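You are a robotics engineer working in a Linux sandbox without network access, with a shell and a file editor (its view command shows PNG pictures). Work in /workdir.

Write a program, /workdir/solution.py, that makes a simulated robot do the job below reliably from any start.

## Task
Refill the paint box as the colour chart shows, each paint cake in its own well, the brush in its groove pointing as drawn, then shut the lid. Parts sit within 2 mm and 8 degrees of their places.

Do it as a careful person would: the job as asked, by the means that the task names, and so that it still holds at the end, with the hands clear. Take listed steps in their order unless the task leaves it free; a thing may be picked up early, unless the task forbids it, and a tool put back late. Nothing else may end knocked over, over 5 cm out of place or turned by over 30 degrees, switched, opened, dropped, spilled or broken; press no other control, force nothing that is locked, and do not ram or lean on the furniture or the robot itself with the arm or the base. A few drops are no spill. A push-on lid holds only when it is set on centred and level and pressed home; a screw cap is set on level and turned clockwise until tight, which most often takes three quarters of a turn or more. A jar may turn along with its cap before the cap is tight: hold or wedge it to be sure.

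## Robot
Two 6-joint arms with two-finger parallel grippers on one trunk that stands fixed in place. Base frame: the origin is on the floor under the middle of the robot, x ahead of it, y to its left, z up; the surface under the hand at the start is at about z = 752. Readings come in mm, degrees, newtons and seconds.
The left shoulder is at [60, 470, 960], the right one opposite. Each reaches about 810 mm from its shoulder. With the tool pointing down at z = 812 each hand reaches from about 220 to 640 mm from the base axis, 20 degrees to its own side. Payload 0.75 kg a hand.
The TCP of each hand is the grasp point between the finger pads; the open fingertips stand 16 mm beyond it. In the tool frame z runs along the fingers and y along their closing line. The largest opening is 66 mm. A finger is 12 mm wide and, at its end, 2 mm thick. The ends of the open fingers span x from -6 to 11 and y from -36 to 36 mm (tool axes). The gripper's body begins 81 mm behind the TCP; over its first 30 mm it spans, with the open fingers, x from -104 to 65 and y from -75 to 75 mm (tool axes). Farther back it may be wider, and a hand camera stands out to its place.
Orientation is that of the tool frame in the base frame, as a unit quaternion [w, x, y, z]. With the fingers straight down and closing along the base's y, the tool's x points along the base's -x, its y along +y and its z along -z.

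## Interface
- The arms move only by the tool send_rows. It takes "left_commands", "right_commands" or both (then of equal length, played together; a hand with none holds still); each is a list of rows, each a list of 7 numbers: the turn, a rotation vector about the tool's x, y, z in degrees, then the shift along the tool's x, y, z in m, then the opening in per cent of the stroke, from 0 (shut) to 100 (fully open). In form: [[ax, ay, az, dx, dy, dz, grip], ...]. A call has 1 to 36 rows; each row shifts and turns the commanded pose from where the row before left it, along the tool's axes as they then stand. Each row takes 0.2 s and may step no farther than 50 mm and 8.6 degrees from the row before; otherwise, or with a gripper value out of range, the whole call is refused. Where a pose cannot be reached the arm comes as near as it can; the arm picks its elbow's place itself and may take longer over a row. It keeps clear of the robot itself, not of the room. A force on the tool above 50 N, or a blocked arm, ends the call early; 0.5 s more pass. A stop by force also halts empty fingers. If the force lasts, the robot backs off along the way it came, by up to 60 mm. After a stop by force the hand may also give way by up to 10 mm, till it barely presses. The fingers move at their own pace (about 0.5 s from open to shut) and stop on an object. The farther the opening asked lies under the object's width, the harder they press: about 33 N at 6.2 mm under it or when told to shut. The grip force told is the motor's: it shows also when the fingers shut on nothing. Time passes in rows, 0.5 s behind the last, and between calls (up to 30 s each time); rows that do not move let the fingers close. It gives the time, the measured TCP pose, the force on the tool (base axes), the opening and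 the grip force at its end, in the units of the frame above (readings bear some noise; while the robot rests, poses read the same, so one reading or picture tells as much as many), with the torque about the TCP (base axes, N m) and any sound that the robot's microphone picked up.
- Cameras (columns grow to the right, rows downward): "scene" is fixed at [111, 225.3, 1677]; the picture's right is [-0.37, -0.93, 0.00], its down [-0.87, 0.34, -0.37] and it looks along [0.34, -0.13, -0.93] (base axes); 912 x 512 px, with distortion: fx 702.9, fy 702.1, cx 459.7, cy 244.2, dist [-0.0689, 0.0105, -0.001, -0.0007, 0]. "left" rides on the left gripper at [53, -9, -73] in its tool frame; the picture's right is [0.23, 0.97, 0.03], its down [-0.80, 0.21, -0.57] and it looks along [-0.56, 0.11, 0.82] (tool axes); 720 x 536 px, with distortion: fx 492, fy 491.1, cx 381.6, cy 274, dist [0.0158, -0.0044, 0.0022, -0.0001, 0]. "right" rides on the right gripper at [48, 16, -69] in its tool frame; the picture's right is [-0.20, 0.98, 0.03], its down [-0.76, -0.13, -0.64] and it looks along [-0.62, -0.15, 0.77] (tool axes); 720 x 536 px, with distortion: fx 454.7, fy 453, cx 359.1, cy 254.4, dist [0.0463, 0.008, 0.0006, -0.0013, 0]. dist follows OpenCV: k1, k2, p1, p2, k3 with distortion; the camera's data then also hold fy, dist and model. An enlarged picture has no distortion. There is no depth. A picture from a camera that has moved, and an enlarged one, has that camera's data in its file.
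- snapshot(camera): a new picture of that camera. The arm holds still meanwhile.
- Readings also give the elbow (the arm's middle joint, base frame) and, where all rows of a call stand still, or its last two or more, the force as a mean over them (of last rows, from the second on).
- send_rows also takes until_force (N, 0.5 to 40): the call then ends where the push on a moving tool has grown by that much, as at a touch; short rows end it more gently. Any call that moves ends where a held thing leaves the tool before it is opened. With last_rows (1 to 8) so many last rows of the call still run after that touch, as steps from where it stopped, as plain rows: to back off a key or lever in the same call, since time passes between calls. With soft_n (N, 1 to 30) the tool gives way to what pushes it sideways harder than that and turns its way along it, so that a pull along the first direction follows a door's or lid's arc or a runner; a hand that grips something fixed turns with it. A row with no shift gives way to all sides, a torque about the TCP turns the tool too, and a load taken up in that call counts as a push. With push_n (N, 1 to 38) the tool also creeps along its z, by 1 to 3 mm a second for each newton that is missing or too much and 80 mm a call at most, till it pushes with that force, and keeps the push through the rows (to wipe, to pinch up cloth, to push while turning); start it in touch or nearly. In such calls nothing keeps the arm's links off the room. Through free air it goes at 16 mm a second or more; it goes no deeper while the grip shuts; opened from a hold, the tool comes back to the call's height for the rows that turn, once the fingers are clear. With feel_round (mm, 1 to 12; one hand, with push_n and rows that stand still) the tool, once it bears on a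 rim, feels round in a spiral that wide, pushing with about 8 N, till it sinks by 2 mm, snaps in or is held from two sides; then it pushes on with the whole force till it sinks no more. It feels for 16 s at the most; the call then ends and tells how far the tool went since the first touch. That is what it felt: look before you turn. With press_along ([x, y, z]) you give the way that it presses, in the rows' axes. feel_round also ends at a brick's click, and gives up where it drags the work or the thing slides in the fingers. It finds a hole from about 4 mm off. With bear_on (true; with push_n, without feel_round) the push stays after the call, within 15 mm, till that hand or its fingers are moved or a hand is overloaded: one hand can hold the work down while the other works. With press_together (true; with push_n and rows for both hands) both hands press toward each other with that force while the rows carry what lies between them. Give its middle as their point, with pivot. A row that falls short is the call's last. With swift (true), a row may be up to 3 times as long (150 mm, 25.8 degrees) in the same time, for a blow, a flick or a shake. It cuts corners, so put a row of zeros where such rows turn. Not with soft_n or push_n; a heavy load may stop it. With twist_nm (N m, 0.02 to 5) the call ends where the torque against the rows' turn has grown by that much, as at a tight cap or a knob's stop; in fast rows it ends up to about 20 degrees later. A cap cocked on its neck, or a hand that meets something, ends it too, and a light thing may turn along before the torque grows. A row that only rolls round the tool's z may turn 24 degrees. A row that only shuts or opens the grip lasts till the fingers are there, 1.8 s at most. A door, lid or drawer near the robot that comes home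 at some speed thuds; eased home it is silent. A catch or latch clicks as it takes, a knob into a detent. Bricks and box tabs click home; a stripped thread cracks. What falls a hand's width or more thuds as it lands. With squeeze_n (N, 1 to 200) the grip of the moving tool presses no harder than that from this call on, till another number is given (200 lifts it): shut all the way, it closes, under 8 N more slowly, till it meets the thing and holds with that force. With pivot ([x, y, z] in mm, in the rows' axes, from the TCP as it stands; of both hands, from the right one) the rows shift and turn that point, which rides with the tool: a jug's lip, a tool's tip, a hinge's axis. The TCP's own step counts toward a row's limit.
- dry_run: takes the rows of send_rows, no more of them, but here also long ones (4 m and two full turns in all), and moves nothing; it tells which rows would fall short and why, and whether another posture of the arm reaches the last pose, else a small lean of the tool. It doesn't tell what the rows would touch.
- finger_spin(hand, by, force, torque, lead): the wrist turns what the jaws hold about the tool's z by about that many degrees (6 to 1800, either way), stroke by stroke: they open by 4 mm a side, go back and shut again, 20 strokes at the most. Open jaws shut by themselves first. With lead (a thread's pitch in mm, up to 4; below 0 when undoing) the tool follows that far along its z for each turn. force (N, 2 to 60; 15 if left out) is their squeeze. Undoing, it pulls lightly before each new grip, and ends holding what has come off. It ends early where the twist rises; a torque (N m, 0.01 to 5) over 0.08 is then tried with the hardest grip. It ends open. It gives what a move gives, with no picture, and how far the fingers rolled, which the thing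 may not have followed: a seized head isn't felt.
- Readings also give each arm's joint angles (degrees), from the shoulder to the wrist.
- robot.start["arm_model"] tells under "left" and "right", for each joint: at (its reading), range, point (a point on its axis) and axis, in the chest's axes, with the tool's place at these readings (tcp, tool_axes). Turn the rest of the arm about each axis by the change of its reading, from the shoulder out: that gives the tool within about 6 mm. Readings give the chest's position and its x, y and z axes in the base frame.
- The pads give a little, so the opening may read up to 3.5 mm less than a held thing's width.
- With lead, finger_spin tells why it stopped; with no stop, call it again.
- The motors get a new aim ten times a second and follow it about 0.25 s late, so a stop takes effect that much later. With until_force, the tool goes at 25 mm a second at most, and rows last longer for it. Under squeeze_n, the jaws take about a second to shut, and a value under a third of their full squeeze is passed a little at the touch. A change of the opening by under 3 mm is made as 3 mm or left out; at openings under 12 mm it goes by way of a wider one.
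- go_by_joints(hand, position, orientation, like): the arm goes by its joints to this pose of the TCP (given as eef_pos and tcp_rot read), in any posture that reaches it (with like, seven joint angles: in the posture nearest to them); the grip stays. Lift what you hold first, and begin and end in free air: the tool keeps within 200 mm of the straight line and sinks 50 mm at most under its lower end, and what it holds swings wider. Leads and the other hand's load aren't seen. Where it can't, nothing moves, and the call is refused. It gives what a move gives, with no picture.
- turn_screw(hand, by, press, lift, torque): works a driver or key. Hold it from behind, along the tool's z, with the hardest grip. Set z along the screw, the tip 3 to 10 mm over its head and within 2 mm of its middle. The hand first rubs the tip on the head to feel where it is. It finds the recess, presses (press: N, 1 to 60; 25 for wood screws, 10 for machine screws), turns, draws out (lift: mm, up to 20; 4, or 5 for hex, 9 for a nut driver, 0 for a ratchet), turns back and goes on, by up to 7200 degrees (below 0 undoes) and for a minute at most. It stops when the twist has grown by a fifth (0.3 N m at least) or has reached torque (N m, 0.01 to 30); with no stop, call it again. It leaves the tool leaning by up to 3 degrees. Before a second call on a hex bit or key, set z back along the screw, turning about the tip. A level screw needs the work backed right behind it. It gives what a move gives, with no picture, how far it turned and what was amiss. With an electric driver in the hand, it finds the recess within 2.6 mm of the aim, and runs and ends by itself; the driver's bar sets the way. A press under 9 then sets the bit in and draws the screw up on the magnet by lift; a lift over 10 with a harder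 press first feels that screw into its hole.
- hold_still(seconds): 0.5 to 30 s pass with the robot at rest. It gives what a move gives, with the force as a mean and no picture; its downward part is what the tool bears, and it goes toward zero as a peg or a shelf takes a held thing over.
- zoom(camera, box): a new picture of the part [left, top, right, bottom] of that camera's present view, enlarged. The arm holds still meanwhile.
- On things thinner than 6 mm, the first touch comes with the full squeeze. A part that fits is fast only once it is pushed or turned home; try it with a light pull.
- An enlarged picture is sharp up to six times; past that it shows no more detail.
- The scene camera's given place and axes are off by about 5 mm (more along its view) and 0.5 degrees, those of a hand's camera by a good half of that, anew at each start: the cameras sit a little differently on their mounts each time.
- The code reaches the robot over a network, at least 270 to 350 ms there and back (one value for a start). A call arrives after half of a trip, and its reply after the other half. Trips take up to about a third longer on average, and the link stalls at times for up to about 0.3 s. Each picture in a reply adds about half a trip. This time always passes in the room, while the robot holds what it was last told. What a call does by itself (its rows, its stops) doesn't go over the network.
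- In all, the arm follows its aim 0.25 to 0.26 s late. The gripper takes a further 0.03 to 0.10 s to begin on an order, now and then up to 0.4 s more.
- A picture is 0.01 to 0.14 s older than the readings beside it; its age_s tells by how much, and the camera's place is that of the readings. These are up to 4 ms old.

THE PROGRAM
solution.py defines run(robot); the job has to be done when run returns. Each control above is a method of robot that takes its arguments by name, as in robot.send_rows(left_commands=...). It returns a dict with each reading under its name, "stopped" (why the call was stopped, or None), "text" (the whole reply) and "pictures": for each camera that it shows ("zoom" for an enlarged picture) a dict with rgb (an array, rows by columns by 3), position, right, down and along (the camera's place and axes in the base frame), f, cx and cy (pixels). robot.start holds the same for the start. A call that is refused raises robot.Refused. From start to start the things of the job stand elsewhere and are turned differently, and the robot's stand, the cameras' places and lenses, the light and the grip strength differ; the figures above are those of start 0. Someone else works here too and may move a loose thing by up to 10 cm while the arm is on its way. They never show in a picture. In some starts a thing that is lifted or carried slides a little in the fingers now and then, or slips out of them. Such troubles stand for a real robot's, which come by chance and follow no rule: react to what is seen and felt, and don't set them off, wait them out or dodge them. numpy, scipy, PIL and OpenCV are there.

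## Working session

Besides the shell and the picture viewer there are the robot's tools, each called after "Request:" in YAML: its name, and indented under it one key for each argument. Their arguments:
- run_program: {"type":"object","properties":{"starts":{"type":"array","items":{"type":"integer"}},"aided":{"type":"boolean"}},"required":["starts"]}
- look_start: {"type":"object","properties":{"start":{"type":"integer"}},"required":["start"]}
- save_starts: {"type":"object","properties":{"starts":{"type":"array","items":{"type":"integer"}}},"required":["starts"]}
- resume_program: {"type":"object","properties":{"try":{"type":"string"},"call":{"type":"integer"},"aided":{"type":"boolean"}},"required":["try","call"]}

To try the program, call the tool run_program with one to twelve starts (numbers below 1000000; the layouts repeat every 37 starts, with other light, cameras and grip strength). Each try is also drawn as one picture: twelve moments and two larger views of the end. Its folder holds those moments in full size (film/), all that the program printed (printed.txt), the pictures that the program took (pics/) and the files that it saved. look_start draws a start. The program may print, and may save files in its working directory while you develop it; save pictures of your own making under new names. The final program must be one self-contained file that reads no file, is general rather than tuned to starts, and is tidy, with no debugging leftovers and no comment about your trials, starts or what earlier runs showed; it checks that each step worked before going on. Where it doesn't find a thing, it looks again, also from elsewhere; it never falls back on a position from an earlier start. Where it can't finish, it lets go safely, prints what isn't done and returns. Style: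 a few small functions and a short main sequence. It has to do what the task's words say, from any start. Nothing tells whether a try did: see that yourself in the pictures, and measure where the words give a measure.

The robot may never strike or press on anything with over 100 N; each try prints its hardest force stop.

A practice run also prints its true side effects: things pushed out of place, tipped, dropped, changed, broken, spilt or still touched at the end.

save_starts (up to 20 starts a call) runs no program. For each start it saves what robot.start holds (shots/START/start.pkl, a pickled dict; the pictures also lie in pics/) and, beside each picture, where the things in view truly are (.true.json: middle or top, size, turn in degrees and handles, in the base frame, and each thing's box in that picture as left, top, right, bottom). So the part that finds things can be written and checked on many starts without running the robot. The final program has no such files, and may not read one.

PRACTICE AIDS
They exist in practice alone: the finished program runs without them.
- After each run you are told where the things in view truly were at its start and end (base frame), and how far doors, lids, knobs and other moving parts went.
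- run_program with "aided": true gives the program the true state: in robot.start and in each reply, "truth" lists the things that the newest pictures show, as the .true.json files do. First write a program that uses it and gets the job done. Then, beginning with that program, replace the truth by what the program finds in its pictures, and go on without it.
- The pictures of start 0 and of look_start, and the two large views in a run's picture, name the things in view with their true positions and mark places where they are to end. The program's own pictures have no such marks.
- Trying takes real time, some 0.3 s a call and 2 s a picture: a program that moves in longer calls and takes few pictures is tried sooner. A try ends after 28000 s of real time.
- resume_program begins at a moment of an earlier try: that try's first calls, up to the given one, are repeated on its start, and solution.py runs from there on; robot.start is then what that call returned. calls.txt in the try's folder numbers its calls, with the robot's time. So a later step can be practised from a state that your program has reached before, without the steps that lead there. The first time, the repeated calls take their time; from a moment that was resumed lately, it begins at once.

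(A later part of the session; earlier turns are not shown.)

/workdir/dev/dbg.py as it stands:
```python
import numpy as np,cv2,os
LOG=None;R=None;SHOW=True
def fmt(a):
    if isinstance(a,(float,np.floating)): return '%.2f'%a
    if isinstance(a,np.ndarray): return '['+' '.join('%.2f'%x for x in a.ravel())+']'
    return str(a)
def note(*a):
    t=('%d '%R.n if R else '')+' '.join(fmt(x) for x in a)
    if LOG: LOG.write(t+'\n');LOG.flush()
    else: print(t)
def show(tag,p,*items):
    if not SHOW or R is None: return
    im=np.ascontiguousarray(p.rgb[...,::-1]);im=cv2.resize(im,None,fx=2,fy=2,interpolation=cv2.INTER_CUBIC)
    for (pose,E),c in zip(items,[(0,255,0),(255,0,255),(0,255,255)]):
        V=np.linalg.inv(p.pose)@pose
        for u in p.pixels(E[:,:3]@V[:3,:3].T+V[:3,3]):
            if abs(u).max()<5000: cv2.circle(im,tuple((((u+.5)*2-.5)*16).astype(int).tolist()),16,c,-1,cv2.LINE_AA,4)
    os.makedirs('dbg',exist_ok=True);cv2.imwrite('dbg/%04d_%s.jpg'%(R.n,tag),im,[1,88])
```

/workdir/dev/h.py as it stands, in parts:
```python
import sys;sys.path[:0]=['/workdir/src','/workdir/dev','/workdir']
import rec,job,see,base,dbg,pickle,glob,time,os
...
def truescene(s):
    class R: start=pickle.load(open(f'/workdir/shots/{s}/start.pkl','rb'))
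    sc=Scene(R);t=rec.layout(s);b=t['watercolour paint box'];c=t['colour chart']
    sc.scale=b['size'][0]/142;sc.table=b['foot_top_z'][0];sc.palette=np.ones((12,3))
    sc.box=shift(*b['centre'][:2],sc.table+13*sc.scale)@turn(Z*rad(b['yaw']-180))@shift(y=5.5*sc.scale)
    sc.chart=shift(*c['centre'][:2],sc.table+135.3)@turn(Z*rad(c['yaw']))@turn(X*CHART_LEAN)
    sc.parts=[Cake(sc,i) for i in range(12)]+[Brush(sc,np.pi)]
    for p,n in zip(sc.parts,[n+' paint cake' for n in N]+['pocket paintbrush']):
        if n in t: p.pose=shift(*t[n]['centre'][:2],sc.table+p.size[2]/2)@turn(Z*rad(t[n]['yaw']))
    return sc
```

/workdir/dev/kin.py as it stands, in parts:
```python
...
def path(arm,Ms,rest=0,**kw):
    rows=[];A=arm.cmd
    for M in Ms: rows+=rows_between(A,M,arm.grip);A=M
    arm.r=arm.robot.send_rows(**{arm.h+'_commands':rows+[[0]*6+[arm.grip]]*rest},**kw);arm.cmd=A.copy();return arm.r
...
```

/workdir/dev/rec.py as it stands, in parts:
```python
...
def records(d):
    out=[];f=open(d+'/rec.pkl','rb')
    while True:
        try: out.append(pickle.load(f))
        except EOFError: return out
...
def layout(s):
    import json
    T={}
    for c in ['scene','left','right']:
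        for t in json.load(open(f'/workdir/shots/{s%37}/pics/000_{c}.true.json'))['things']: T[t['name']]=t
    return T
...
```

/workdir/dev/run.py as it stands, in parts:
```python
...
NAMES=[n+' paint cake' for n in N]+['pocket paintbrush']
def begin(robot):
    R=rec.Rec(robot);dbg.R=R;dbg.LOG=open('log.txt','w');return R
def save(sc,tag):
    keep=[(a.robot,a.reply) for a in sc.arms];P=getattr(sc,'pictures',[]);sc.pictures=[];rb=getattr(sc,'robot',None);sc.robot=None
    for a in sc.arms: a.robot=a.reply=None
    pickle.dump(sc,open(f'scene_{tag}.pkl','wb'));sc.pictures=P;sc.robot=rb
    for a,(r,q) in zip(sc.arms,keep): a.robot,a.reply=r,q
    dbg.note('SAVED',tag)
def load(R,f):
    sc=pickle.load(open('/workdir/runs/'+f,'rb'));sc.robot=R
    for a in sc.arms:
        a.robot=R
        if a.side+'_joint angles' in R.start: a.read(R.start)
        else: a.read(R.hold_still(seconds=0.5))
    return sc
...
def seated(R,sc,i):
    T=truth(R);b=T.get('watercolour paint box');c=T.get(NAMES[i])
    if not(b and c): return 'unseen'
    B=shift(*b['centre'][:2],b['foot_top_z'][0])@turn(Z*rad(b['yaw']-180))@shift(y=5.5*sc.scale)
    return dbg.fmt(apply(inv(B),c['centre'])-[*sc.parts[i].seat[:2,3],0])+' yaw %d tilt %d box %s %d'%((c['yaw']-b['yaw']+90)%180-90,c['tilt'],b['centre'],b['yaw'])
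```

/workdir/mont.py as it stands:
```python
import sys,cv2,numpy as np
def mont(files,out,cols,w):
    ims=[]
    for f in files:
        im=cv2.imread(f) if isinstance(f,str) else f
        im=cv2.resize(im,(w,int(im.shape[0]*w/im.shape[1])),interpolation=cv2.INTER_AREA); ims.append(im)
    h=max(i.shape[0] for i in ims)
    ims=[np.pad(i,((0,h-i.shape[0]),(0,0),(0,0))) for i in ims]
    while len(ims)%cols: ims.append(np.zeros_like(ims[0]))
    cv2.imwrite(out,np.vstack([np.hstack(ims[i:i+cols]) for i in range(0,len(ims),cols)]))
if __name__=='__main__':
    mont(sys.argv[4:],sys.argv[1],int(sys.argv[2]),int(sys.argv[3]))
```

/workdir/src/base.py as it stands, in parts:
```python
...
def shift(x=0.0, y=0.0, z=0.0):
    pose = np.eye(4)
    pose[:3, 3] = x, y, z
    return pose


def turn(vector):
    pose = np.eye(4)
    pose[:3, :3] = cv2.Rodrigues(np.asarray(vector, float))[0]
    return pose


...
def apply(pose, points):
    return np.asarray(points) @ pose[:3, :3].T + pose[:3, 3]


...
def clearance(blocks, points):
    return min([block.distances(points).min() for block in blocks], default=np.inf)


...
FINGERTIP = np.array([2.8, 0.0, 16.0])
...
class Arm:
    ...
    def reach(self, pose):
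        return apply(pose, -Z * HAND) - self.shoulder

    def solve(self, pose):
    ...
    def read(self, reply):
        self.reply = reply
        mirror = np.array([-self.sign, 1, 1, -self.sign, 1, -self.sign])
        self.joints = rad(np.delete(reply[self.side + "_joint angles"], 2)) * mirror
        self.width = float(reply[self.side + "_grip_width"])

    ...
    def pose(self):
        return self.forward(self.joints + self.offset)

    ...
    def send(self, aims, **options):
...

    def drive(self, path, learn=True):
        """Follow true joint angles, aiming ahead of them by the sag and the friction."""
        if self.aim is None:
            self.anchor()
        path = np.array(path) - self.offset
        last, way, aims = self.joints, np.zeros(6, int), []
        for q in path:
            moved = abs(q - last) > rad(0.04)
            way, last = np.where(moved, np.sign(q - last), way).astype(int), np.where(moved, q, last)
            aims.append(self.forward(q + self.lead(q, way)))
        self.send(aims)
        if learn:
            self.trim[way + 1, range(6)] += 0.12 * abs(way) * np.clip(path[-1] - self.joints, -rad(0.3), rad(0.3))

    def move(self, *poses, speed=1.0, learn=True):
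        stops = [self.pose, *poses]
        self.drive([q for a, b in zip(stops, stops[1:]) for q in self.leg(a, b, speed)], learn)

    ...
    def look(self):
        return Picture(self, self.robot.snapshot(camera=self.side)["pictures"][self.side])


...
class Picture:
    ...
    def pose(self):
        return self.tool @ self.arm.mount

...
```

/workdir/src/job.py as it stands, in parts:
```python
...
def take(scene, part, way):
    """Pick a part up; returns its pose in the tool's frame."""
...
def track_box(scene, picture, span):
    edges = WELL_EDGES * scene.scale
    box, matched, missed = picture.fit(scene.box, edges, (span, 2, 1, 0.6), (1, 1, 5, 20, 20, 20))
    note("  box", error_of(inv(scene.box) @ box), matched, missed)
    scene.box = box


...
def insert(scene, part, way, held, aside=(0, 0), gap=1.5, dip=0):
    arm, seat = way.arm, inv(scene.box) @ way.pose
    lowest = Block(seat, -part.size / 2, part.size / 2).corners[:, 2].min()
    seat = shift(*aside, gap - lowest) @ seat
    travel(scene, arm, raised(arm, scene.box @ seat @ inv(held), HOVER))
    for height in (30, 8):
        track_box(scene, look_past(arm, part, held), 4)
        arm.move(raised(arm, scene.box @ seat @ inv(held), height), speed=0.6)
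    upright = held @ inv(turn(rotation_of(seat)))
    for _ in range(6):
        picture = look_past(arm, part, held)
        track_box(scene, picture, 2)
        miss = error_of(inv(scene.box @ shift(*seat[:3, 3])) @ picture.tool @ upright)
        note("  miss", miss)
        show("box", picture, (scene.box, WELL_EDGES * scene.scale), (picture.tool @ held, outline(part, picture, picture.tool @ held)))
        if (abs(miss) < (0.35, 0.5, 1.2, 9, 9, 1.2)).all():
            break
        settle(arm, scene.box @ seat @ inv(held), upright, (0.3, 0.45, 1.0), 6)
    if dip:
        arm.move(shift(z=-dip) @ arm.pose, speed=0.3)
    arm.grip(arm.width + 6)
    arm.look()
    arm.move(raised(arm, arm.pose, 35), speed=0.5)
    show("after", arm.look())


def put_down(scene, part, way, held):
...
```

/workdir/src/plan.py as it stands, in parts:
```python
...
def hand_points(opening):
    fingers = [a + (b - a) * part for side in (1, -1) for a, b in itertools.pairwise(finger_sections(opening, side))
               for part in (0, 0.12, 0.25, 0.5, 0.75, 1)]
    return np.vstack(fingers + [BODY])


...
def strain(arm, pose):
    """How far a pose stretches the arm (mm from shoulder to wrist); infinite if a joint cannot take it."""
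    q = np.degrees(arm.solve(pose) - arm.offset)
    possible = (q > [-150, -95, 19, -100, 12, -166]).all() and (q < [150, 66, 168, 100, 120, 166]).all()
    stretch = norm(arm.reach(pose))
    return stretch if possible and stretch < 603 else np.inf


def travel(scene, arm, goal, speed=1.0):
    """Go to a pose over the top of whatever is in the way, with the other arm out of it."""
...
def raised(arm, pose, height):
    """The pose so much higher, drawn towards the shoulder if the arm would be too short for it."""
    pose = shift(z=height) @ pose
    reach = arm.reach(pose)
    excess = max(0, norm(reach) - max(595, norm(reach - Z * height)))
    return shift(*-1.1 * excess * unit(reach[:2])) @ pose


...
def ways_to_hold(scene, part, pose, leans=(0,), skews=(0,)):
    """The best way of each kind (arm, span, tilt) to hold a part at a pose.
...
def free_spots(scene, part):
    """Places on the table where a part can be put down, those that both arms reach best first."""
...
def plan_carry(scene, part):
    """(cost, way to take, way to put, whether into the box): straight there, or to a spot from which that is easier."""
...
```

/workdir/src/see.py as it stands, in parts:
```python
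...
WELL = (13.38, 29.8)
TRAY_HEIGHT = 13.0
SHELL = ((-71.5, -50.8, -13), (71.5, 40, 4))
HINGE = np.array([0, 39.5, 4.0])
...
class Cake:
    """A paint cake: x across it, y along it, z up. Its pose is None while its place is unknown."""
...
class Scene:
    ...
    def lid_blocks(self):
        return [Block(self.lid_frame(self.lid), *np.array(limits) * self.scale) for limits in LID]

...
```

```bash
cd /workdir && grep -v -e candidate -e found runs/015_start34/log.txt; ls runs/015_start34/dbg; cat > dev/crop.py <<'E'
import sys,cv2,glob,os;sys.path.insert(0,'/workdir')
from mont import mont
# crop.py out cols width x0 y0 x1 y1 files
a=sys.argv;x0,y0,x1,y1=map(int,a[4:8]);ims=[]
for f in a[8:]:
    im=cv2.imread(f);k=im.shape[1]//720;im=cv2.resize(im[y0*k:y1*k,x0*k:x1*k],(int(a[3]),int(a[3])*(y1-y0)//(x1-x0)),interpolation=cv2.INTER_AREA)
    cv2.putText(im,os.path.basename(f)[:-4],(3,14),0,.5,(0,255,255));ims.append(im)
mont(ims,a[1],int(a[2]),int(a[3]))
E
python dev/crop.py v/a.jpg 3 520 120 60 640 460 $(ls runs/015_start34/dbg/* | tail -6)
```

```text
47 brush drawn 0 41
55 survey 0.31 1.00
66 paint cake 7 0.00 True
69   track [0.65 -0.24 -0.13 0.73] 0.83 0.17 0.15 h -1.62
71   track [0.09 -0.22 0.12 -0.08] 0.84 0.16 0.13 h -1.50
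73   track [0.38 -0.28 -0.50 0.05] 0.77 0.23 0.09 h -2.00
74    settle [-0.37 -0.88 0.88 0.05 -0.15 -0.08]
75    settle [0.88 1.07 -1.31 0.30 0.06 -0.22]
76    settle [0.58 -0.29 0.00 0.01 0.12 -0.22]
77   track [0.11 0.00 -0.43 -0.13] 0.77 0.23 0.07 h -2.43
78   shut 27.40 27.13 [-0.15 0.00 -0.45 0.00 0.00 0.00]
80   held [0.12 0.21 -0.44 -0.02 2.09 0.46] 0.60 0.08 27.40
82   box [0.28 0.26 0.53 0.35 0.36 0.07] 0.59 0.01
84   box [0.01 -0.04 -0.18 0.26 -0.10 -0.01] 0.66 0.04
86   box [0.13 0.04 0.12 0.00 -0.00 -0.01] 0.67 0.03
86   miss [-0.78 2.22 8.76 0.11 0.24 0.05]
87    settle [-0.41 1.91 1.10 0.15 -0.04 0.05]
88    settle [-0.53 0.63 -0.38 0.17 0.03 0.18]
89    settle [-0.14 -1.47 -0.37 -0.34 0.06 -0.07]
90    settle [-0.11 0.81 0.18 0.27 0.05 0.20]
91    settle [-0.11 0.09 -0.38 0.07 0.06 0.08]
92   box [-0.39 -0.24 0.13 0.05 0.00 -0.04] 0.64 0.02
92   miss [0.55 -0.59 -0.79 -0.19 0.03 0.13]
93    settle [0.01 0.46 -0.19 -0.09 0.03 0.09]
94    settle [-0.20 0.53 -0.19 -0.07 0.08 0.01]
95    settle [0.21 0.37 0.37 -0.09 -0.03 -0.23]
96   box [0.35 0.17 -0.22 -0.00 -0.03 -0.00] 0.65 0.03
96   miss [-0.17 0.28 1.19 0.06 0.08 -0.37]
0069_track.jpg
0071_track.jpg
0073_track.jpg
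0077_track.jpg
0080_held.jpg
0086_box.jpg
0092_box.jpg
0096_box.jpg
0100_after.jpg
```

View /workdir/v/a.jpg

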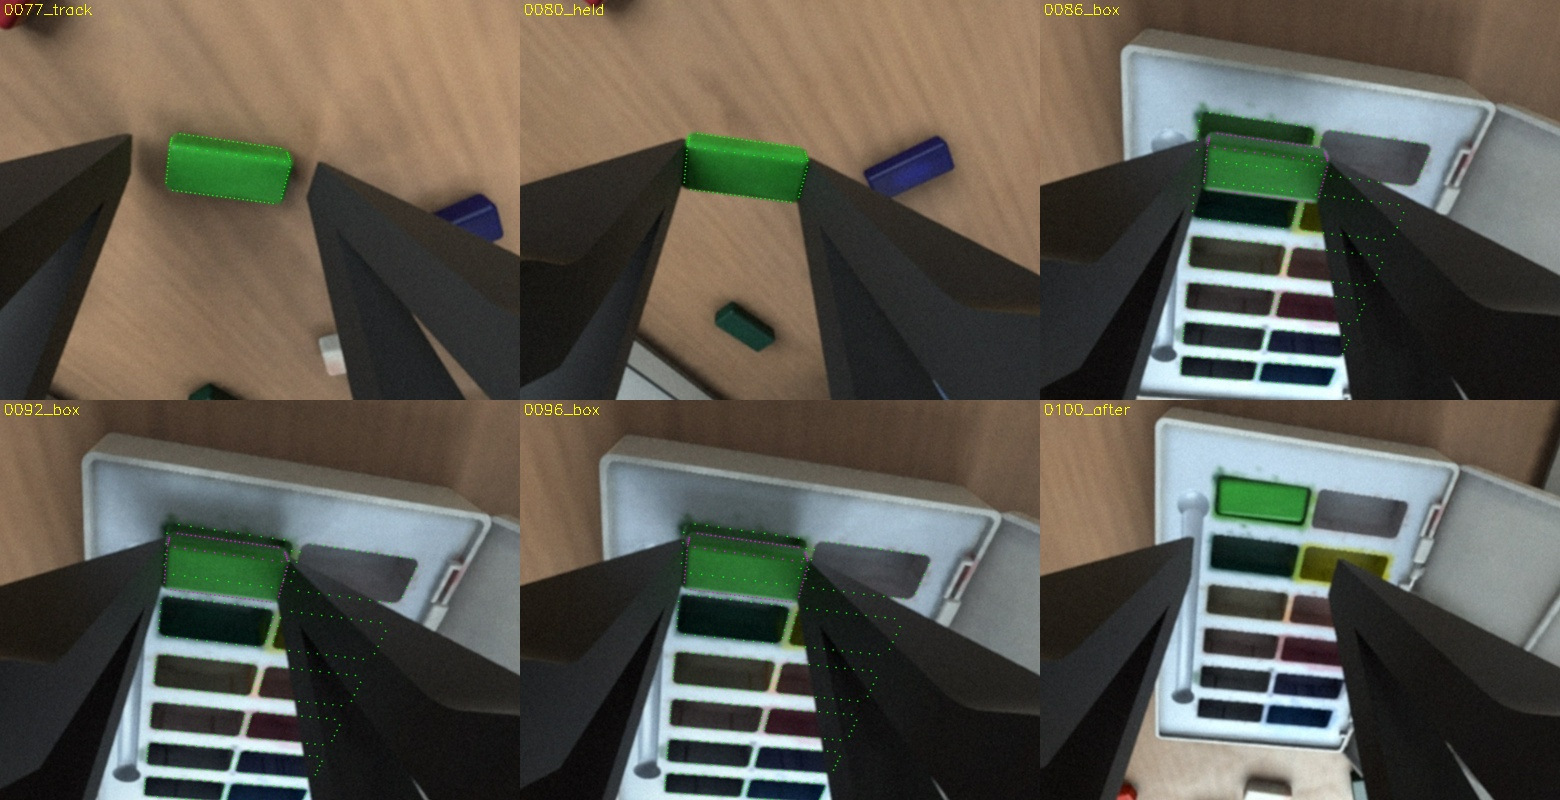

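```bash
cd /workdir && grep SAVED runs/015_start34/log.txt; sed -i 's/shift(y=5.5\*sc.scale)/shift(y=3.2*sc.scale)/' dev/run.py dev/h.py && sed -i 's/    show("after", arm.look())/    show("after", arm.look())\n    return miss/' src/job.py && cat > solution.py <<'E'
import sys;sys.path[:0]=['/workdir/src','/workdir/dev']
from run import *
def run(robot):
    R=begin(robot);sc=load(R,'015_start34/scene_found.pkl');t0=time.time()
    A=[(.8,0),(1.2,0),(-.8,0),(-1.2,0),(1.8,0),(-1.8,0),(0,1.3),(0,-1.3),(0,2),(0,-2),(0,3),(2.5,0)]
    for part,aside in zip(sc.parts,A):
        d=False
        while not d:
            c,a,b,d=plan_carry(sc,part);note(part.name,c,d)
            try: held=take(sc,part,a)
            except Lost as e: print(e);break
            if not d: put_down(sc,part,b,held)
        else:
            m=insert(sc,part,b,held,aside);m[:2]+=aside;part.done=True
            print(R.n,part.well,'%.0f'%b.span,dbg.fmt(m),seated(R,sc,part.well))
    print(time.time()-t0)
E
```

```text
66 SAVED found
```

Request:
resume_program:
  try: "015_start34"
  call: 66
  aided: true

```text
start 34: the program ran to its end; ended at 744 s after 387 calls; force stops 0; side effects: none; picture: runs/016_start34/film.png
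truly, at the start (base frame, mm): watercolour paint box middle [363.0, 312.0, 761.0], turned 89.0 degrees; light green paint cake middle [391.0, 100.0, 756.0], turned 55.0 degrees; white paint cake middle [379.0, 177.0, 756.0], turned -98.0 degrees; dark green paint cake middle [435.0, 189.0, 756.0], turned 19.0 degrees; yellow paint cake middle [365.0, 9.0, 756.0], turned -124.0 degrees; ochre paint cake middle [463.0, 101.0, 756.0], turned 74.0 degrees; scarlet paint cake middle [287.0, 163.0, 756.0], turned 111.0 degrees; light brown paint cake middle [402.0, -33.0, 756.0], turned 171.0 degrees; crimson paint cake middle [415.0, 40.0, 756.0], turned -161.0 degrees; dark brown paint cake middle [503.0, 71.0, 756.0], turned -52.0 degrees; bright blue paint cake middle [350.0, 142.0, 756.0], turned 94.0 degrees; black paint cake middle [358.0, -56.0, 756.0], turned -30.0 degrees; dark blue paint cake middle [305.0, 75.0, 756.0], turned -135.0 degrees; pocket paintbrush middle [253.0, 472.0, 755.0], turned 138.0 degrees; paint box lid middle [436.0, 311.0, 808.0], turned to 122.0 degrees (shut 0.0, open 122.0); colour chart middle [538.0, 339.0, 888.0], turned -80.0 degrees
truly, at the end (base frame, mm): watercolour paint box middle [363.0, 311.0, 761.0], turned 89.0 degrees; light green paint cake middle [352.0, 362.0, 768.0], turned -91.0 degrees; white paint cake middle [389.0, 360.0, 772.0], turned 90.0 degrees; dark green paint cake middle [352.0, 342.0, 764.0], turned 89.0 degrees; yellow paint cake middle [383.0, 341.0, 764.0], turned -90.0 degrees; ochre paint cake middle [352.0, 322.0, 768.0], turned -91.0 degrees; scarlet paint cake middle [382.0, 322.0, 764.0], turned 89.0 degrees; light brown paint cake middle [350.0, 302.0, 764.0], turned 91.0 degrees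; crimson paint cake middle [383.0, 302.0, 767.0], turned -91.0 degrees; dark brown paint cake middle [353.0, 281.0, 768.0], turned -91.0 degrees; bright blue paint cake middle [383.0, 284.0, 766.0], turned -1.0 degrees; black paint cake middle [350.0, 262.0, 766.0], turned 179.0 degrees; dark blue paint cake middle [382.0, 259.0, 766.0], turned 179.0 degrees; pocket paintbrush middle [253.0, 472.0, 755.0], turned 138.0 degrees; paint box lid middle [436.0, 310.0, 808.0], turned to 122.0 degrees (shut 0.0, open 122.0); colour chart middle [538.0, 339.0, 888.0], turned -80.0 degrees
truly, parts that move: paint box lid turns from 0 (shut) to 122 (open) degrees: 122 at the start, 122 to 122 on the way, 122 at the end
30 0 12 [0.84 0.26 0.50 -0.02 -0.04 0.13] [1.80 5.96 19.00] yaw 1 tilt 0 box [363.0, 312.0, 761.0] 89
66 1 12 [1.19 -0.16 0.21 -0.08 0.19 -0.34] [0.80 0.30 11.00] yaw 1 tilt 0 box [363.0, 312.0, 761.0] 89
96 2 12 [-0.47 -0.27 0.32 -0.18 0.03 -0.04] [-0.28 -0.37 11.00] yaw 0 tilt 0 box [363.0, 312.0, 761.0] 89
131 3 12 [-1.25 -0.10 -0.35 -0.42 0.15 0.03] [-0.40 0.98 14.00] yaw 0 tilt 49 box [363.0, 312.0, 761.0] 89
155 4 12 [1.62 0.03 0.40 -0.17 -0.05 0.21] [-2.50 1.29 13.00] yaw -87 tilt 90 box [363.0, 312.0, 761.0] 89
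180 5 12 [-1.95 0.37 0.11 0.12 -0.01 0.01] [2.42 0.73 13.00] yaw -90 tilt 90 box [363.0, 312.0, 761.0] 89
207 6 27 [-0.16 1.73 0.38 -0.08 0.07 0.13] [0.44 0.89 15.00] yaw -1 tilt 16 box [363.0, 312.0, 761.0] 89
232 7 27 [0.26 -1.53 -0.04 -0.18 0.07 -0.13] [0.34 1.24 11.00] yaw 0 tilt 0 box [363.0, 312.0, 761.0] 89
265 8 27 [0.28 2.24 0.16 0.15 0.01 -0.22] [0.23 2.59 15.00] yaw 0 tilt 17 box [363.0, 312.0, 761.0] 89
320 9 27 [-0.28 -2.55 0.22 -0.02 0.10 0.06] [0.18 -0.06 11.00] yaw 2 tilt 0 box [363.0, 312.0, 761.0] 89
361 10 12 [0.27 2.85 -0.24 -0.01 -0.09 -0.25] [0.02 3.29 15.00] yaw 0 tilt 18 box [363.0, 311.0, 761.0] 89
387 11 27 [2.16 0.13 0.44 -0.25 0.03 -0.24] [-1.03 0.62 13.00] yaw -90 tilt 90 box [363.0, 311.0, 761.0] 89
727.5066878795624
```

```bash
cd /workdir && grep -v settle runs/016_start34/log.txt | head -16; grep -e held -e shut runs/016_start34/log.txt | cut -c1-90; python dev/crop.py v/a.jpg 3 520 180 90 560 390 $(ls runs/016_start34/dbg/00[0-3]* | sed -n 4,9p)
```

```text
0 paint cake 1 1.47 True
2   track [0.21 -1.59 1.06 0.13] 0.86 0.14 0.14 h 2.41
4   track [0.95 -1.60 0.23 0.27] 0.73 0.27 0.11 h 2.64
6   track [0.04 0.09 -0.47 -0.11] 0.75 0.25 0.02 h 2.17
8   track [0.14 0.09 -0.75 -0.06] 0.75 0.25 0.13 h 1.42
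9   shut 11.20 11.61 [0.00 0.63 -1.39 0.00 0.00 -0.00]
11   held [-0.11 -0.07 0.03 0.43 -0.01 -0.42] 0.11 0.36 11.20
13   box [-0.57 0.56 -0.20 0.42 -0.02 -0.02] 0.48 0.06
15   box [0.15 0.21 0.56 -0.01 0.35 0.08] 0.58 0.05
17   box [0.14 -0.07 -0.11 0.01 0.01 0.01] 0.51 0.04
17   miss [0.89 0.73 8.88 -0.04 -0.19 0.14]
24   box [-0.26 0.17 0.10 0.04 0.04 0.00] 0.48 0.03
24   miss [0.06 0.59 0.53 0.09 0.09 0.10]
26   box [-0.01 -0.05 -0.13 -0.02 -0.02 -0.01] 0.47 0.04
26   miss [0.04 0.26 0.50 -0.02 -0.04 0.13]
30 paint cake 2 1.47 True
9   shut 11.20 11.61 [0.00 0.63 -1.39 0.00 0.00 -0.00]
11   held [-0.11 -0.07 0.03 0.43 -0.01 -0.42] 0.11 0.36 11.20
42   shut 11.40 11.61 [0.00 1.28 0.37 0.00 0.00 -0.00]
44   held [0.12 0.10 -0.10 0.32 0.07 -0.00] 0.36 0.08 11.40
78   shut 11.40 11.61 [0.00 0.93 -0.29 0.00 0.00 -0.00]
80   held [0.02 -0.35 0.09 0.39 -0.03 0.06] 0.38 0.09 11.40
108   shut 11.50 11.61 [0.00 0.90 0.77 0.00 0.00 0.00]
110   held [0.06 0.22 -0.19 1.37 0.12 -0.06] 0.41 0.05 11.50
140   shut 11.40 11.61 [0.00 0.54 -0.66 0.00 0.00 0.00]
142   held [-0.05 0.47 1.72 1.53 -0.07 -0.18] 0.35 0.10 11.40
166   shut 11.40 11.61 [0.00 1.64 -0.13 0.00 0.00 0.00]
168   held [0.06 0.22 0.10 1.06 0.10 0.16] 0.38 0.07 11.40
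191   shut 27.40 27.13 [-0.22 0.00 0.18 0.00 0.00 0.00]
193   held [0.53 0.32 -1.48 0.07 -0.12 -0.22] 0.56 0.12 27.40
216   shut 27.40 27.13 [0.88 0.00 -0.77 0.00 0.00 0.00]
218   held [-0.76 0.06 0.42 0.06 -0.70 0.26] 0.60 0.14 27.40
244   shut 27.40 27.13 [0.14 0.00 1.38 0.00 0.00 0.00]
246   held [0.58 -0.00 0.51 0.24 1.78 -0.46] 0.66 0.01 27.40
274   shut 27.40 27.13 [-2.29 0.00 2.92 0.00 -0.00 0.00]
276   held [0.98 0.00 -0.80 -0.01 3.21 0.04] 0.65 0.02 27.40
330   shut 11.20 11.61 [-0.00 -0.79 0.20 -0.00 -0.00 -0.00]
332   held [-0.14 -1.56 0.41 -0.11 -0.01 -0.39] 0.25 0.25 11.20
371   shut 27.40 27.13 [-0.06 0.00 0.58 0.00 0.00 0.00]
373   held [-0.58 -0.12 -0.67 -0.02 -0.55 0.05] 0.72 0.05 27.40
```

View /workdir/v/a.jpg

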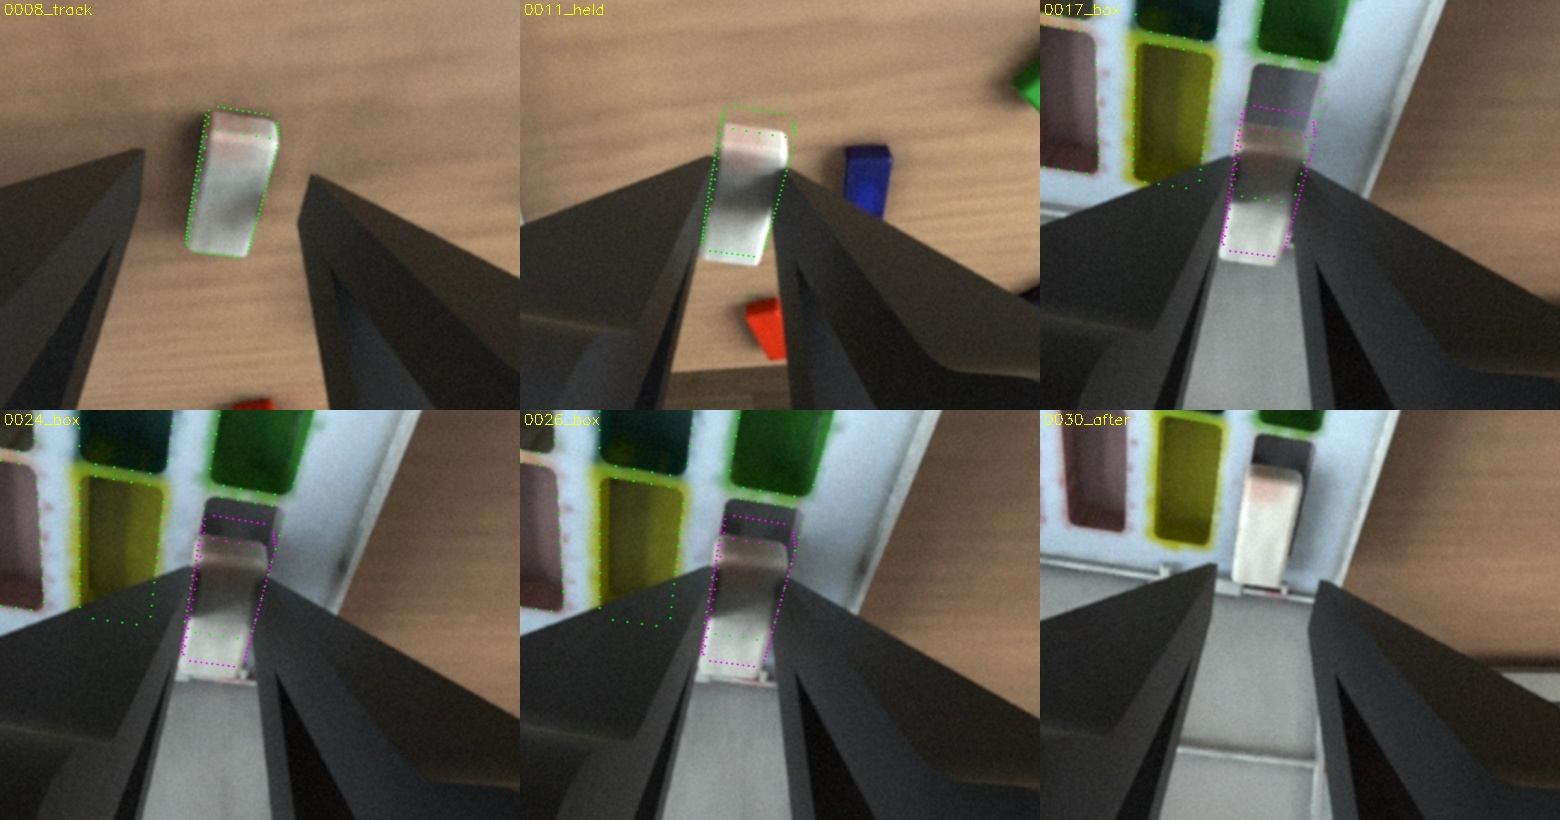

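```bash
cd /workdir && awk '/paint cake/{printf "\n%s:",$4} /track/{printf " %s(%s)",$NF,$7}' runs/016_start34/log.txt; python dev/crop.py v/a.jpg 4 400 250 150 450 310 $(awk '/shut/{printf "runs/016_start34/dbg/%04d_track.jpg ",$1-1}' runs/016_start34/log.txt)
```

```text
1: 2.41(0.86) 2.64(0.73) 2.17(0.75) 1.42(0.75)
2: 1.77(0.88) -0.05(0.82) -0.80(0.79) -1.66(0.73)
3: 0.10(0.88) -1.62(0.75) -1.93(0.73) -2.33(0.59)
4: 2.22(0.80) 0.18(0.84) -0.50(0.81) -1.08(0.79)
5: -1.46(0.94) -1.03(0.79) -1.61(0.80) -2.23(0.79)
6: -2.72(0.88) -1.11(0.78) -1.57(0.85) -1.81(0.81)
7: -1.09(0.86) -1.23(0.81) -1.95(0.77) -2.22(0.80)
8: -1.69(0.95) -1.80(0.76) -0.45(0.81) -0.81(0.81)
9: -1.01(0.88) -0.41(0.69) -1.73(0.75) -2.29(0.77)
10: -0.40(0.68) -3.74(0.77) -3.23(0.83) -1.31(0.61)
11: 4.64(0.75) 2.25(0.59) 0.64(0.78) 0.27(0.84)
12: 2.11(0.86) -0.67(0.85) -1.12(0.95) -0.96(0.95)
```

View /workdir/v/a.jpg

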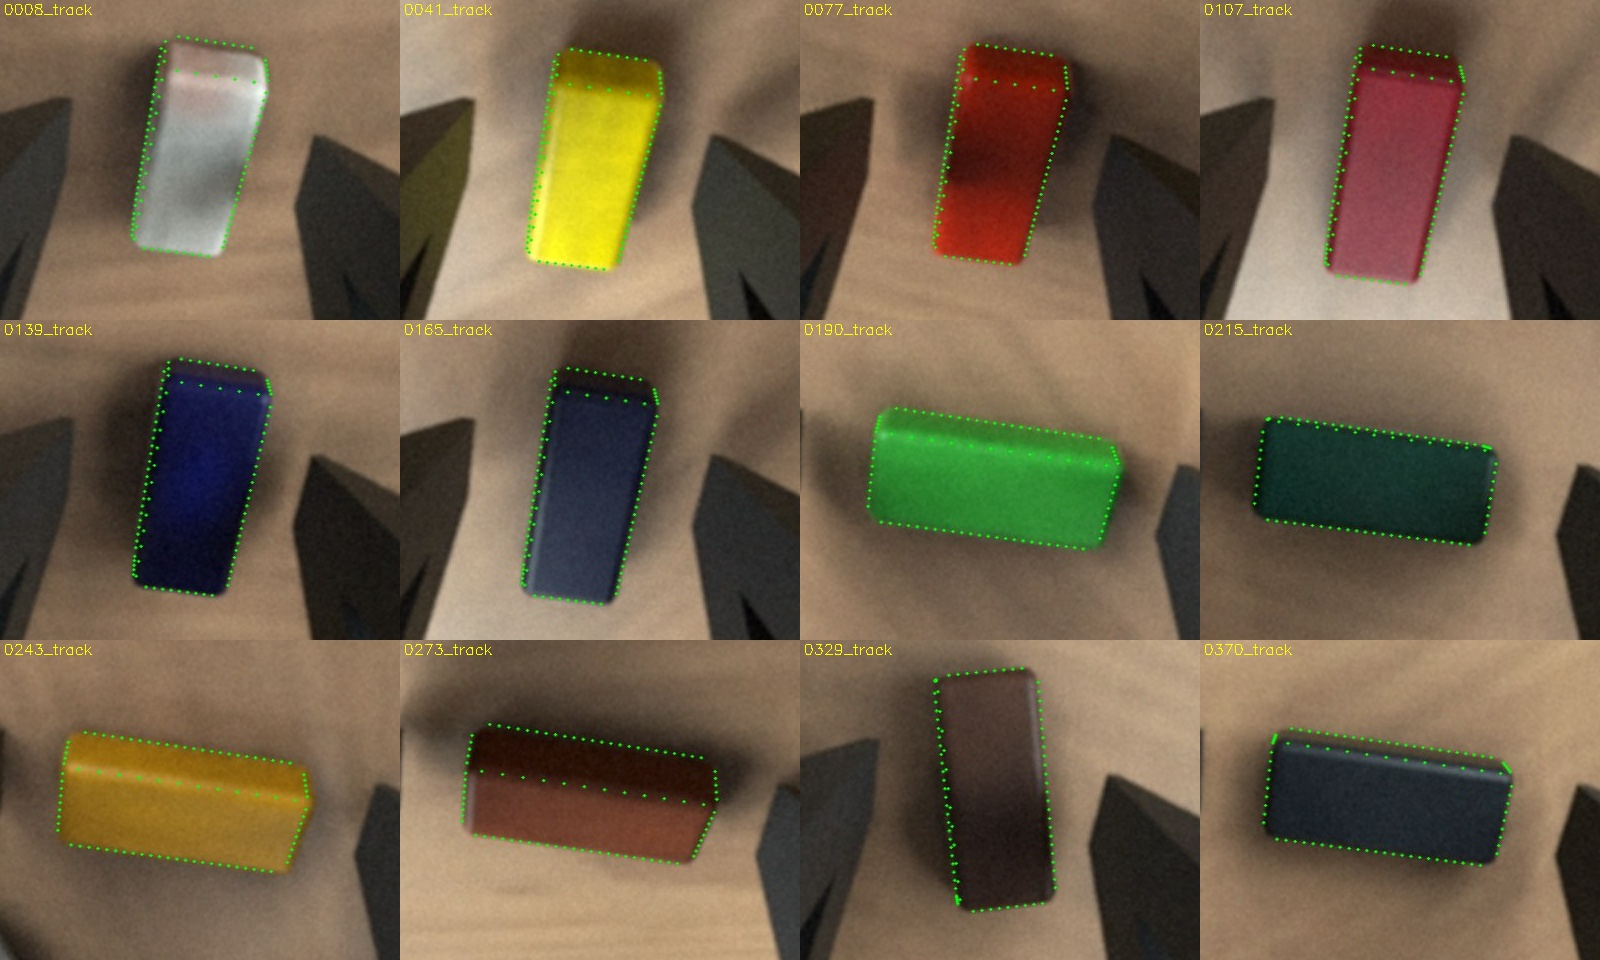

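```bash
cd /workdir && cat > solution.py <<'E'
import sys;sys.path[:0]=['/workdir/src','/workdir/dev']
from run import *
def run(robot):
    R=begin(robot);sc=load(R,'015_start34/scene_found.pkl');arm=sc.arms[0];arm.opening=38
    for y,z in((-72,-15),(-16,0)):
      for tilt in (-38,-20,0,20,32):
        if y>-20 and tilt>20: continue
        g=sc.box@shift(0,y,z+4.9*abs(np.sin(rad(tilt))))@turn(Z*rad(90))@turn(Y*rad(tilt))@DOWN@shift(*-FINGERTIP)
        if strain(arm,g)>600 or clearance(sc.lid_blocks(),apply(g,hand_points(38)))<4: continue
        travel(sc,arm,shift(z=40)@g);track_box(sc,arm.look(),4);arm.move(shift(z=6)@g,speed=.5);out=[]
        for d in (None,-5):
            if d: arm.move(shift(z=d)@g,speed=.15,learn=False)
            p=arm.look();track_box(sc,p,3);out+=[apply(inv(sc.box)@p.tool,FINGERTIP),apply(p.tool,FINGERTIP)[2]-sc.table,arm.reply['left_ft_force'][2]]
        print(y,tilt,*map(dbg.fmt,out));arm.move(shift(z=40)@g,speed=.5)
E
```

```text
(no output)
```

Request:
resume_program:
  try: "015_start34"
  call: 66
  aided: true

```text
start 34: the program ran to its end; ended at 215 s after 28 calls; force stops 0; side effects: none; picture: runs/017_start34/film.png
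truly, at the start (base frame, mm): watercolour paint box middle [363.0, 312.0, 761.0], turned 89.0 degrees; light green paint cake middle [391.0, 100.0, 756.0], turned 55.0 degrees; white paint cake middle [379.0, 177.0, 756.0], turned -98.0 degrees; dark green paint cake middle [435.0, 189.0, 756.0], turned 19.0 degrees; yellow paint cake middle [365.0, 9.0, 756.0], turned -124.0 degrees; ochre paint cake middle [463.0, 101.0, 756.0], turned 74.0 degrees; scarlet paint cake middle [287.0, 163.0, 756.0], turned 111.0 degrees; light brown paint cake middle [402.0, -33.0, 756.0], turned 171.0 degrees; crimson paint cake middle [415.0, 40.0, 756.0], turned -161.0 degrees; dark brown paint cake middle [503.0, 71.0, 756.0], turned -52.0 degrees; bright blue paint cake middle [350.0, 142.0, 756.0], turned 94.0 degrees; black paint cake middle [358.0, -56.0, 756.0], turned -30.0 degrees; dark blue paint cake middle [305.0, 75.0, 756.0], turned -135.0 degrees; pocket paintbrush middle [253.0, 472.0, 755.0], turned 138.0 degrees; paint box lid middle [436.0, 311.0, 808.0], turned to 122.0 degrees (shut 0.0, open 122.0); colour chart middle [538.0, 339.0, 888.0], turned -80.0 degrees
truly, at the end (base frame, mm): watercolour paint box middle [364.0, 311.0, 761.0], turned 89.0 degrees; light green paint cake middle [391.0, 100.0, 756.0], turned 55.0 degrees; white paint cake middle [379.0, 177.0, 756.0], turned -98.0 degrees; yellow paint cake middle [365.0, 9.0, 756.0], turned -124.0 degrees; scarlet paint cake middle [287.0, 163.0, 756.0], turned 111.0 degrees; light brown paint cake middle [402.0, -33.0, 756.0], turned 171.0 degrees; crimson paint cake middle [415.0, 40.0, 756.0], turned -161.0 degrees; bright blue paint cake middle [350.0, 142.0, 756.0], turned 94.0 degrees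; black paint cake middle [358.0, -56.0, 756.0], turned -30.0 degrees; dark blue paint cake middle [305.0, 75.0, 756.0], turned -135.0 degrees; pocket paintbrush middle [253.0, 472.0, 755.0], turned 138.0 degrees; paint box lid middle [438.0, 310.0, 808.0], turned to 122.0 degrees (shut 0.0, open 122.0); colour chart middle [538.0, 339.0, 888.0], turned -80.0 degrees; felt pen middle [549.0, 589.0, 760.0], turned -83.0 degrees; pencil middle [550.0, 630.0, 758.0], turned -7.0 degrees; felt pen cap middle [598.0, 596.0, 760.0], turned -83.0 degrees
truly, parts that move: paint box lid turns from 0 (shut) to 122 (open) degrees: 122 at the start, 122 to 122 on the way, 122 at the end
-72 -20 [1.04 -71.91 -5.87] 7.12 1.80 [1.47 -72.71 -12.71] 0.19 25.50
-72 0 [0.25 -71.47 -6.99] 5.58 3.30 [0.24 -71.41 -14.59] -1.75 20.40
-16 -20 [-0.44 -15.06 7.39] 20.85 2.30 [0.31 -14.97 2.07] 15.62 19.00
-16 0 [-1.14 -14.63 7.52] 20.82 2.50 [-0.49 -14.37 0.48] 13.81 17.80
```

```bash
cd /workdir && python - <<'E'
import sys;sys.path.insert(0,'dev')
from h import *
R=rec.records('runs/017_start34')
for n,k,r in R[8:16]:
    if n=='send_rows': print(len(k['left_commands']),np.sum(k['left_commands'],0)[:6]*[1,1,1,1e3,1e3,1e3],r['clock'],r['left_eef_pos'],r['left_ft_force'],r['left_torque'])
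print(R[12][2]['text'])
E
```

```text
13 [-3.40 20.96 -0.17 -2.93  3.27  7.88] 185.0 [300.7, 316.2, 809.0] [-0.1, -0.4, 1.8] [-0.06, -0.08, -0.07]
5 [ 0.09  0.05  1.02  2.21 -4.18 33.90] 187.5 [299.7, 315.1, 776.0] [1.8, 0.4, 3.3] [0.03, 0.06, -0.03]
6 [ 0.06  0.07  0.06 -0.74  0.98 11.23] 190.2 [300.2, 315.3, 768.4] [-4.2, 2.1, 20.4] [-0.3, 0.24, -0.08]
6 [  0.54  -1.14  -0.36  -5.78  -1.08 -51.14] 193.0 [300.5, 315.8, 807.4] [-1.0, -0.3, -3.8] [-0.03, -0.12, 0.03]
11 [  1.25 -19.47   0.10 -44.97  -3.41  -3.80] 196.1 [352.4, 313.5, 824.7] [1.8, -0.8, 2.0] [0.07, 0.08, 0.03]
clock: 190.2
left_eef_pos: [300.2, 315.3, 768.4]
left_tcp_rot: [-0.004, -0.006, 1.0, 0.022]
left_ft_force: [-4.2, 2.1, 20.4]
left_torque: [-0.3, 0.24, -0.08]
left_grip_width: 37.5
left_finger_force: 0.0
left_joint angles: [34.1, 17.0, 0.0, 133.7, -3.5, 31.1, 37.7]
left_elbow: [180.2, 389.1, 1229.1]
right_eef_pos: [297.1, -464.1, 1018.8]
right_tcp_rot: [0.002, -0.006, 1.0, 0.018]
right_ft_force: [3.7, 0.1, 1.8]
right_torque: [0.05, 0.08, 0.03]
right_grip_width: 66.0
right_finger_force: 0.0
right_joint angles: [-0.4, -22.7, 0.0, 120.6, 2.1, 82.0, -1.4]
right_elbow: [-0.9, -470.0, 1260.0]
left joints allow a turn about the tool's z of: [210.0, -130.0]
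chest position: [-0.2, -0.1, 960.0]
chest axes: [[1.0, 0.0, 0.0003], [0.0, 1.0, 0.0001], [-0.0003, -0.0001, 1.0]]
```

```bash
cd /workdir && python - <<'E'
s=open('src/see.py').read()
s=s.replace("TRAY_HEIGHT = 13.0","TRAY_HEIGHT = 15.0").replace("SHELL = ((-71.5, -50.8, -13), (71.5, 40, 4))","SHELL = ((-71.5, -50, -15), (71.5, 42, 3))")
open('src/see.py','w').write(s)
s=open('src/base.py').read()
s=s.replace("def drive(self, path, learn=True):","def drive(self, path, learn=True, **options):").replace("        self.send(aims)\n","        self.send(aims, **options)\n")
open('src/base.py','w').write(s)
E
cat > solution.py <<'E'
import sys;sys.path[:0]=['/workdir/src','/workdir/dev']
from run import *
def run(robot):
    R=begin(robot);t0=time.time();sc=job.run(R);R.hold_still(seconds=.5);save(sc,'found');S=int(os.getcwd().split('start')[-1]);T=rec.layout(S)
    print(R.n,[(i,None if p.pose is None else int(norm(p.pose[:3,3]-T[n]['centre']))) for i,(p,n) in enumerate(zip(sc.parts,NAMES)) if n in T and(p.pose is None or norm(p.pose[:3,3]-T[n]['centre'])>15)],time.time()-t0)
    part=Cake(sc,0);spots=free_spots(sc,part);rng=np.random.default_rng(0)
    for arm in sc.arms[::-1]:
      n=0
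      for k in rng.permutation(len(spots)):
        W=[(k_,w) for k_,w in ways_to_hold(sc,part,shift(*spots[k])@turn(Z*rng.uniform(0,3))).items() if w.arm is arm and w.cost<8]
        if not W or n>=4: continue
        n+=1
        for j in rng.permutation(len(W))[:3]:
            (_,_,tilt),w=W[j];arm.opening=38;g=shift(z=-2.8)@w.pose@w.hold
            travel(sc,arm,raised(arm,g,25));arm.move(shift(z=8)@g,speed=.5);c=arm.reply['clock'];f0=arm.reply[arm.side+'_ft_force'][2]
            try: arm.drive([arm.solve(shift(z=z)@g) for z in np.arange(6,-12,-1.0)],learn=False,until_force=4);st=None
            except Trouble as e: st=str(e)
            note('T',arm.side[0],int(np.degrees(tilt)),int(norm(arm.reach(g))),apply(arm.pose,FINGERTIP)-apply(g,FINGERTIP),f0,arm.reply[arm.side+'_ft_force'][2],arm.reply['clock']-c,st if n==1 and j==0 else bool(st))
            arm.move(raised(arm,g,30),speed=.5)
    print(st)
E
```

```text
(no output)
```

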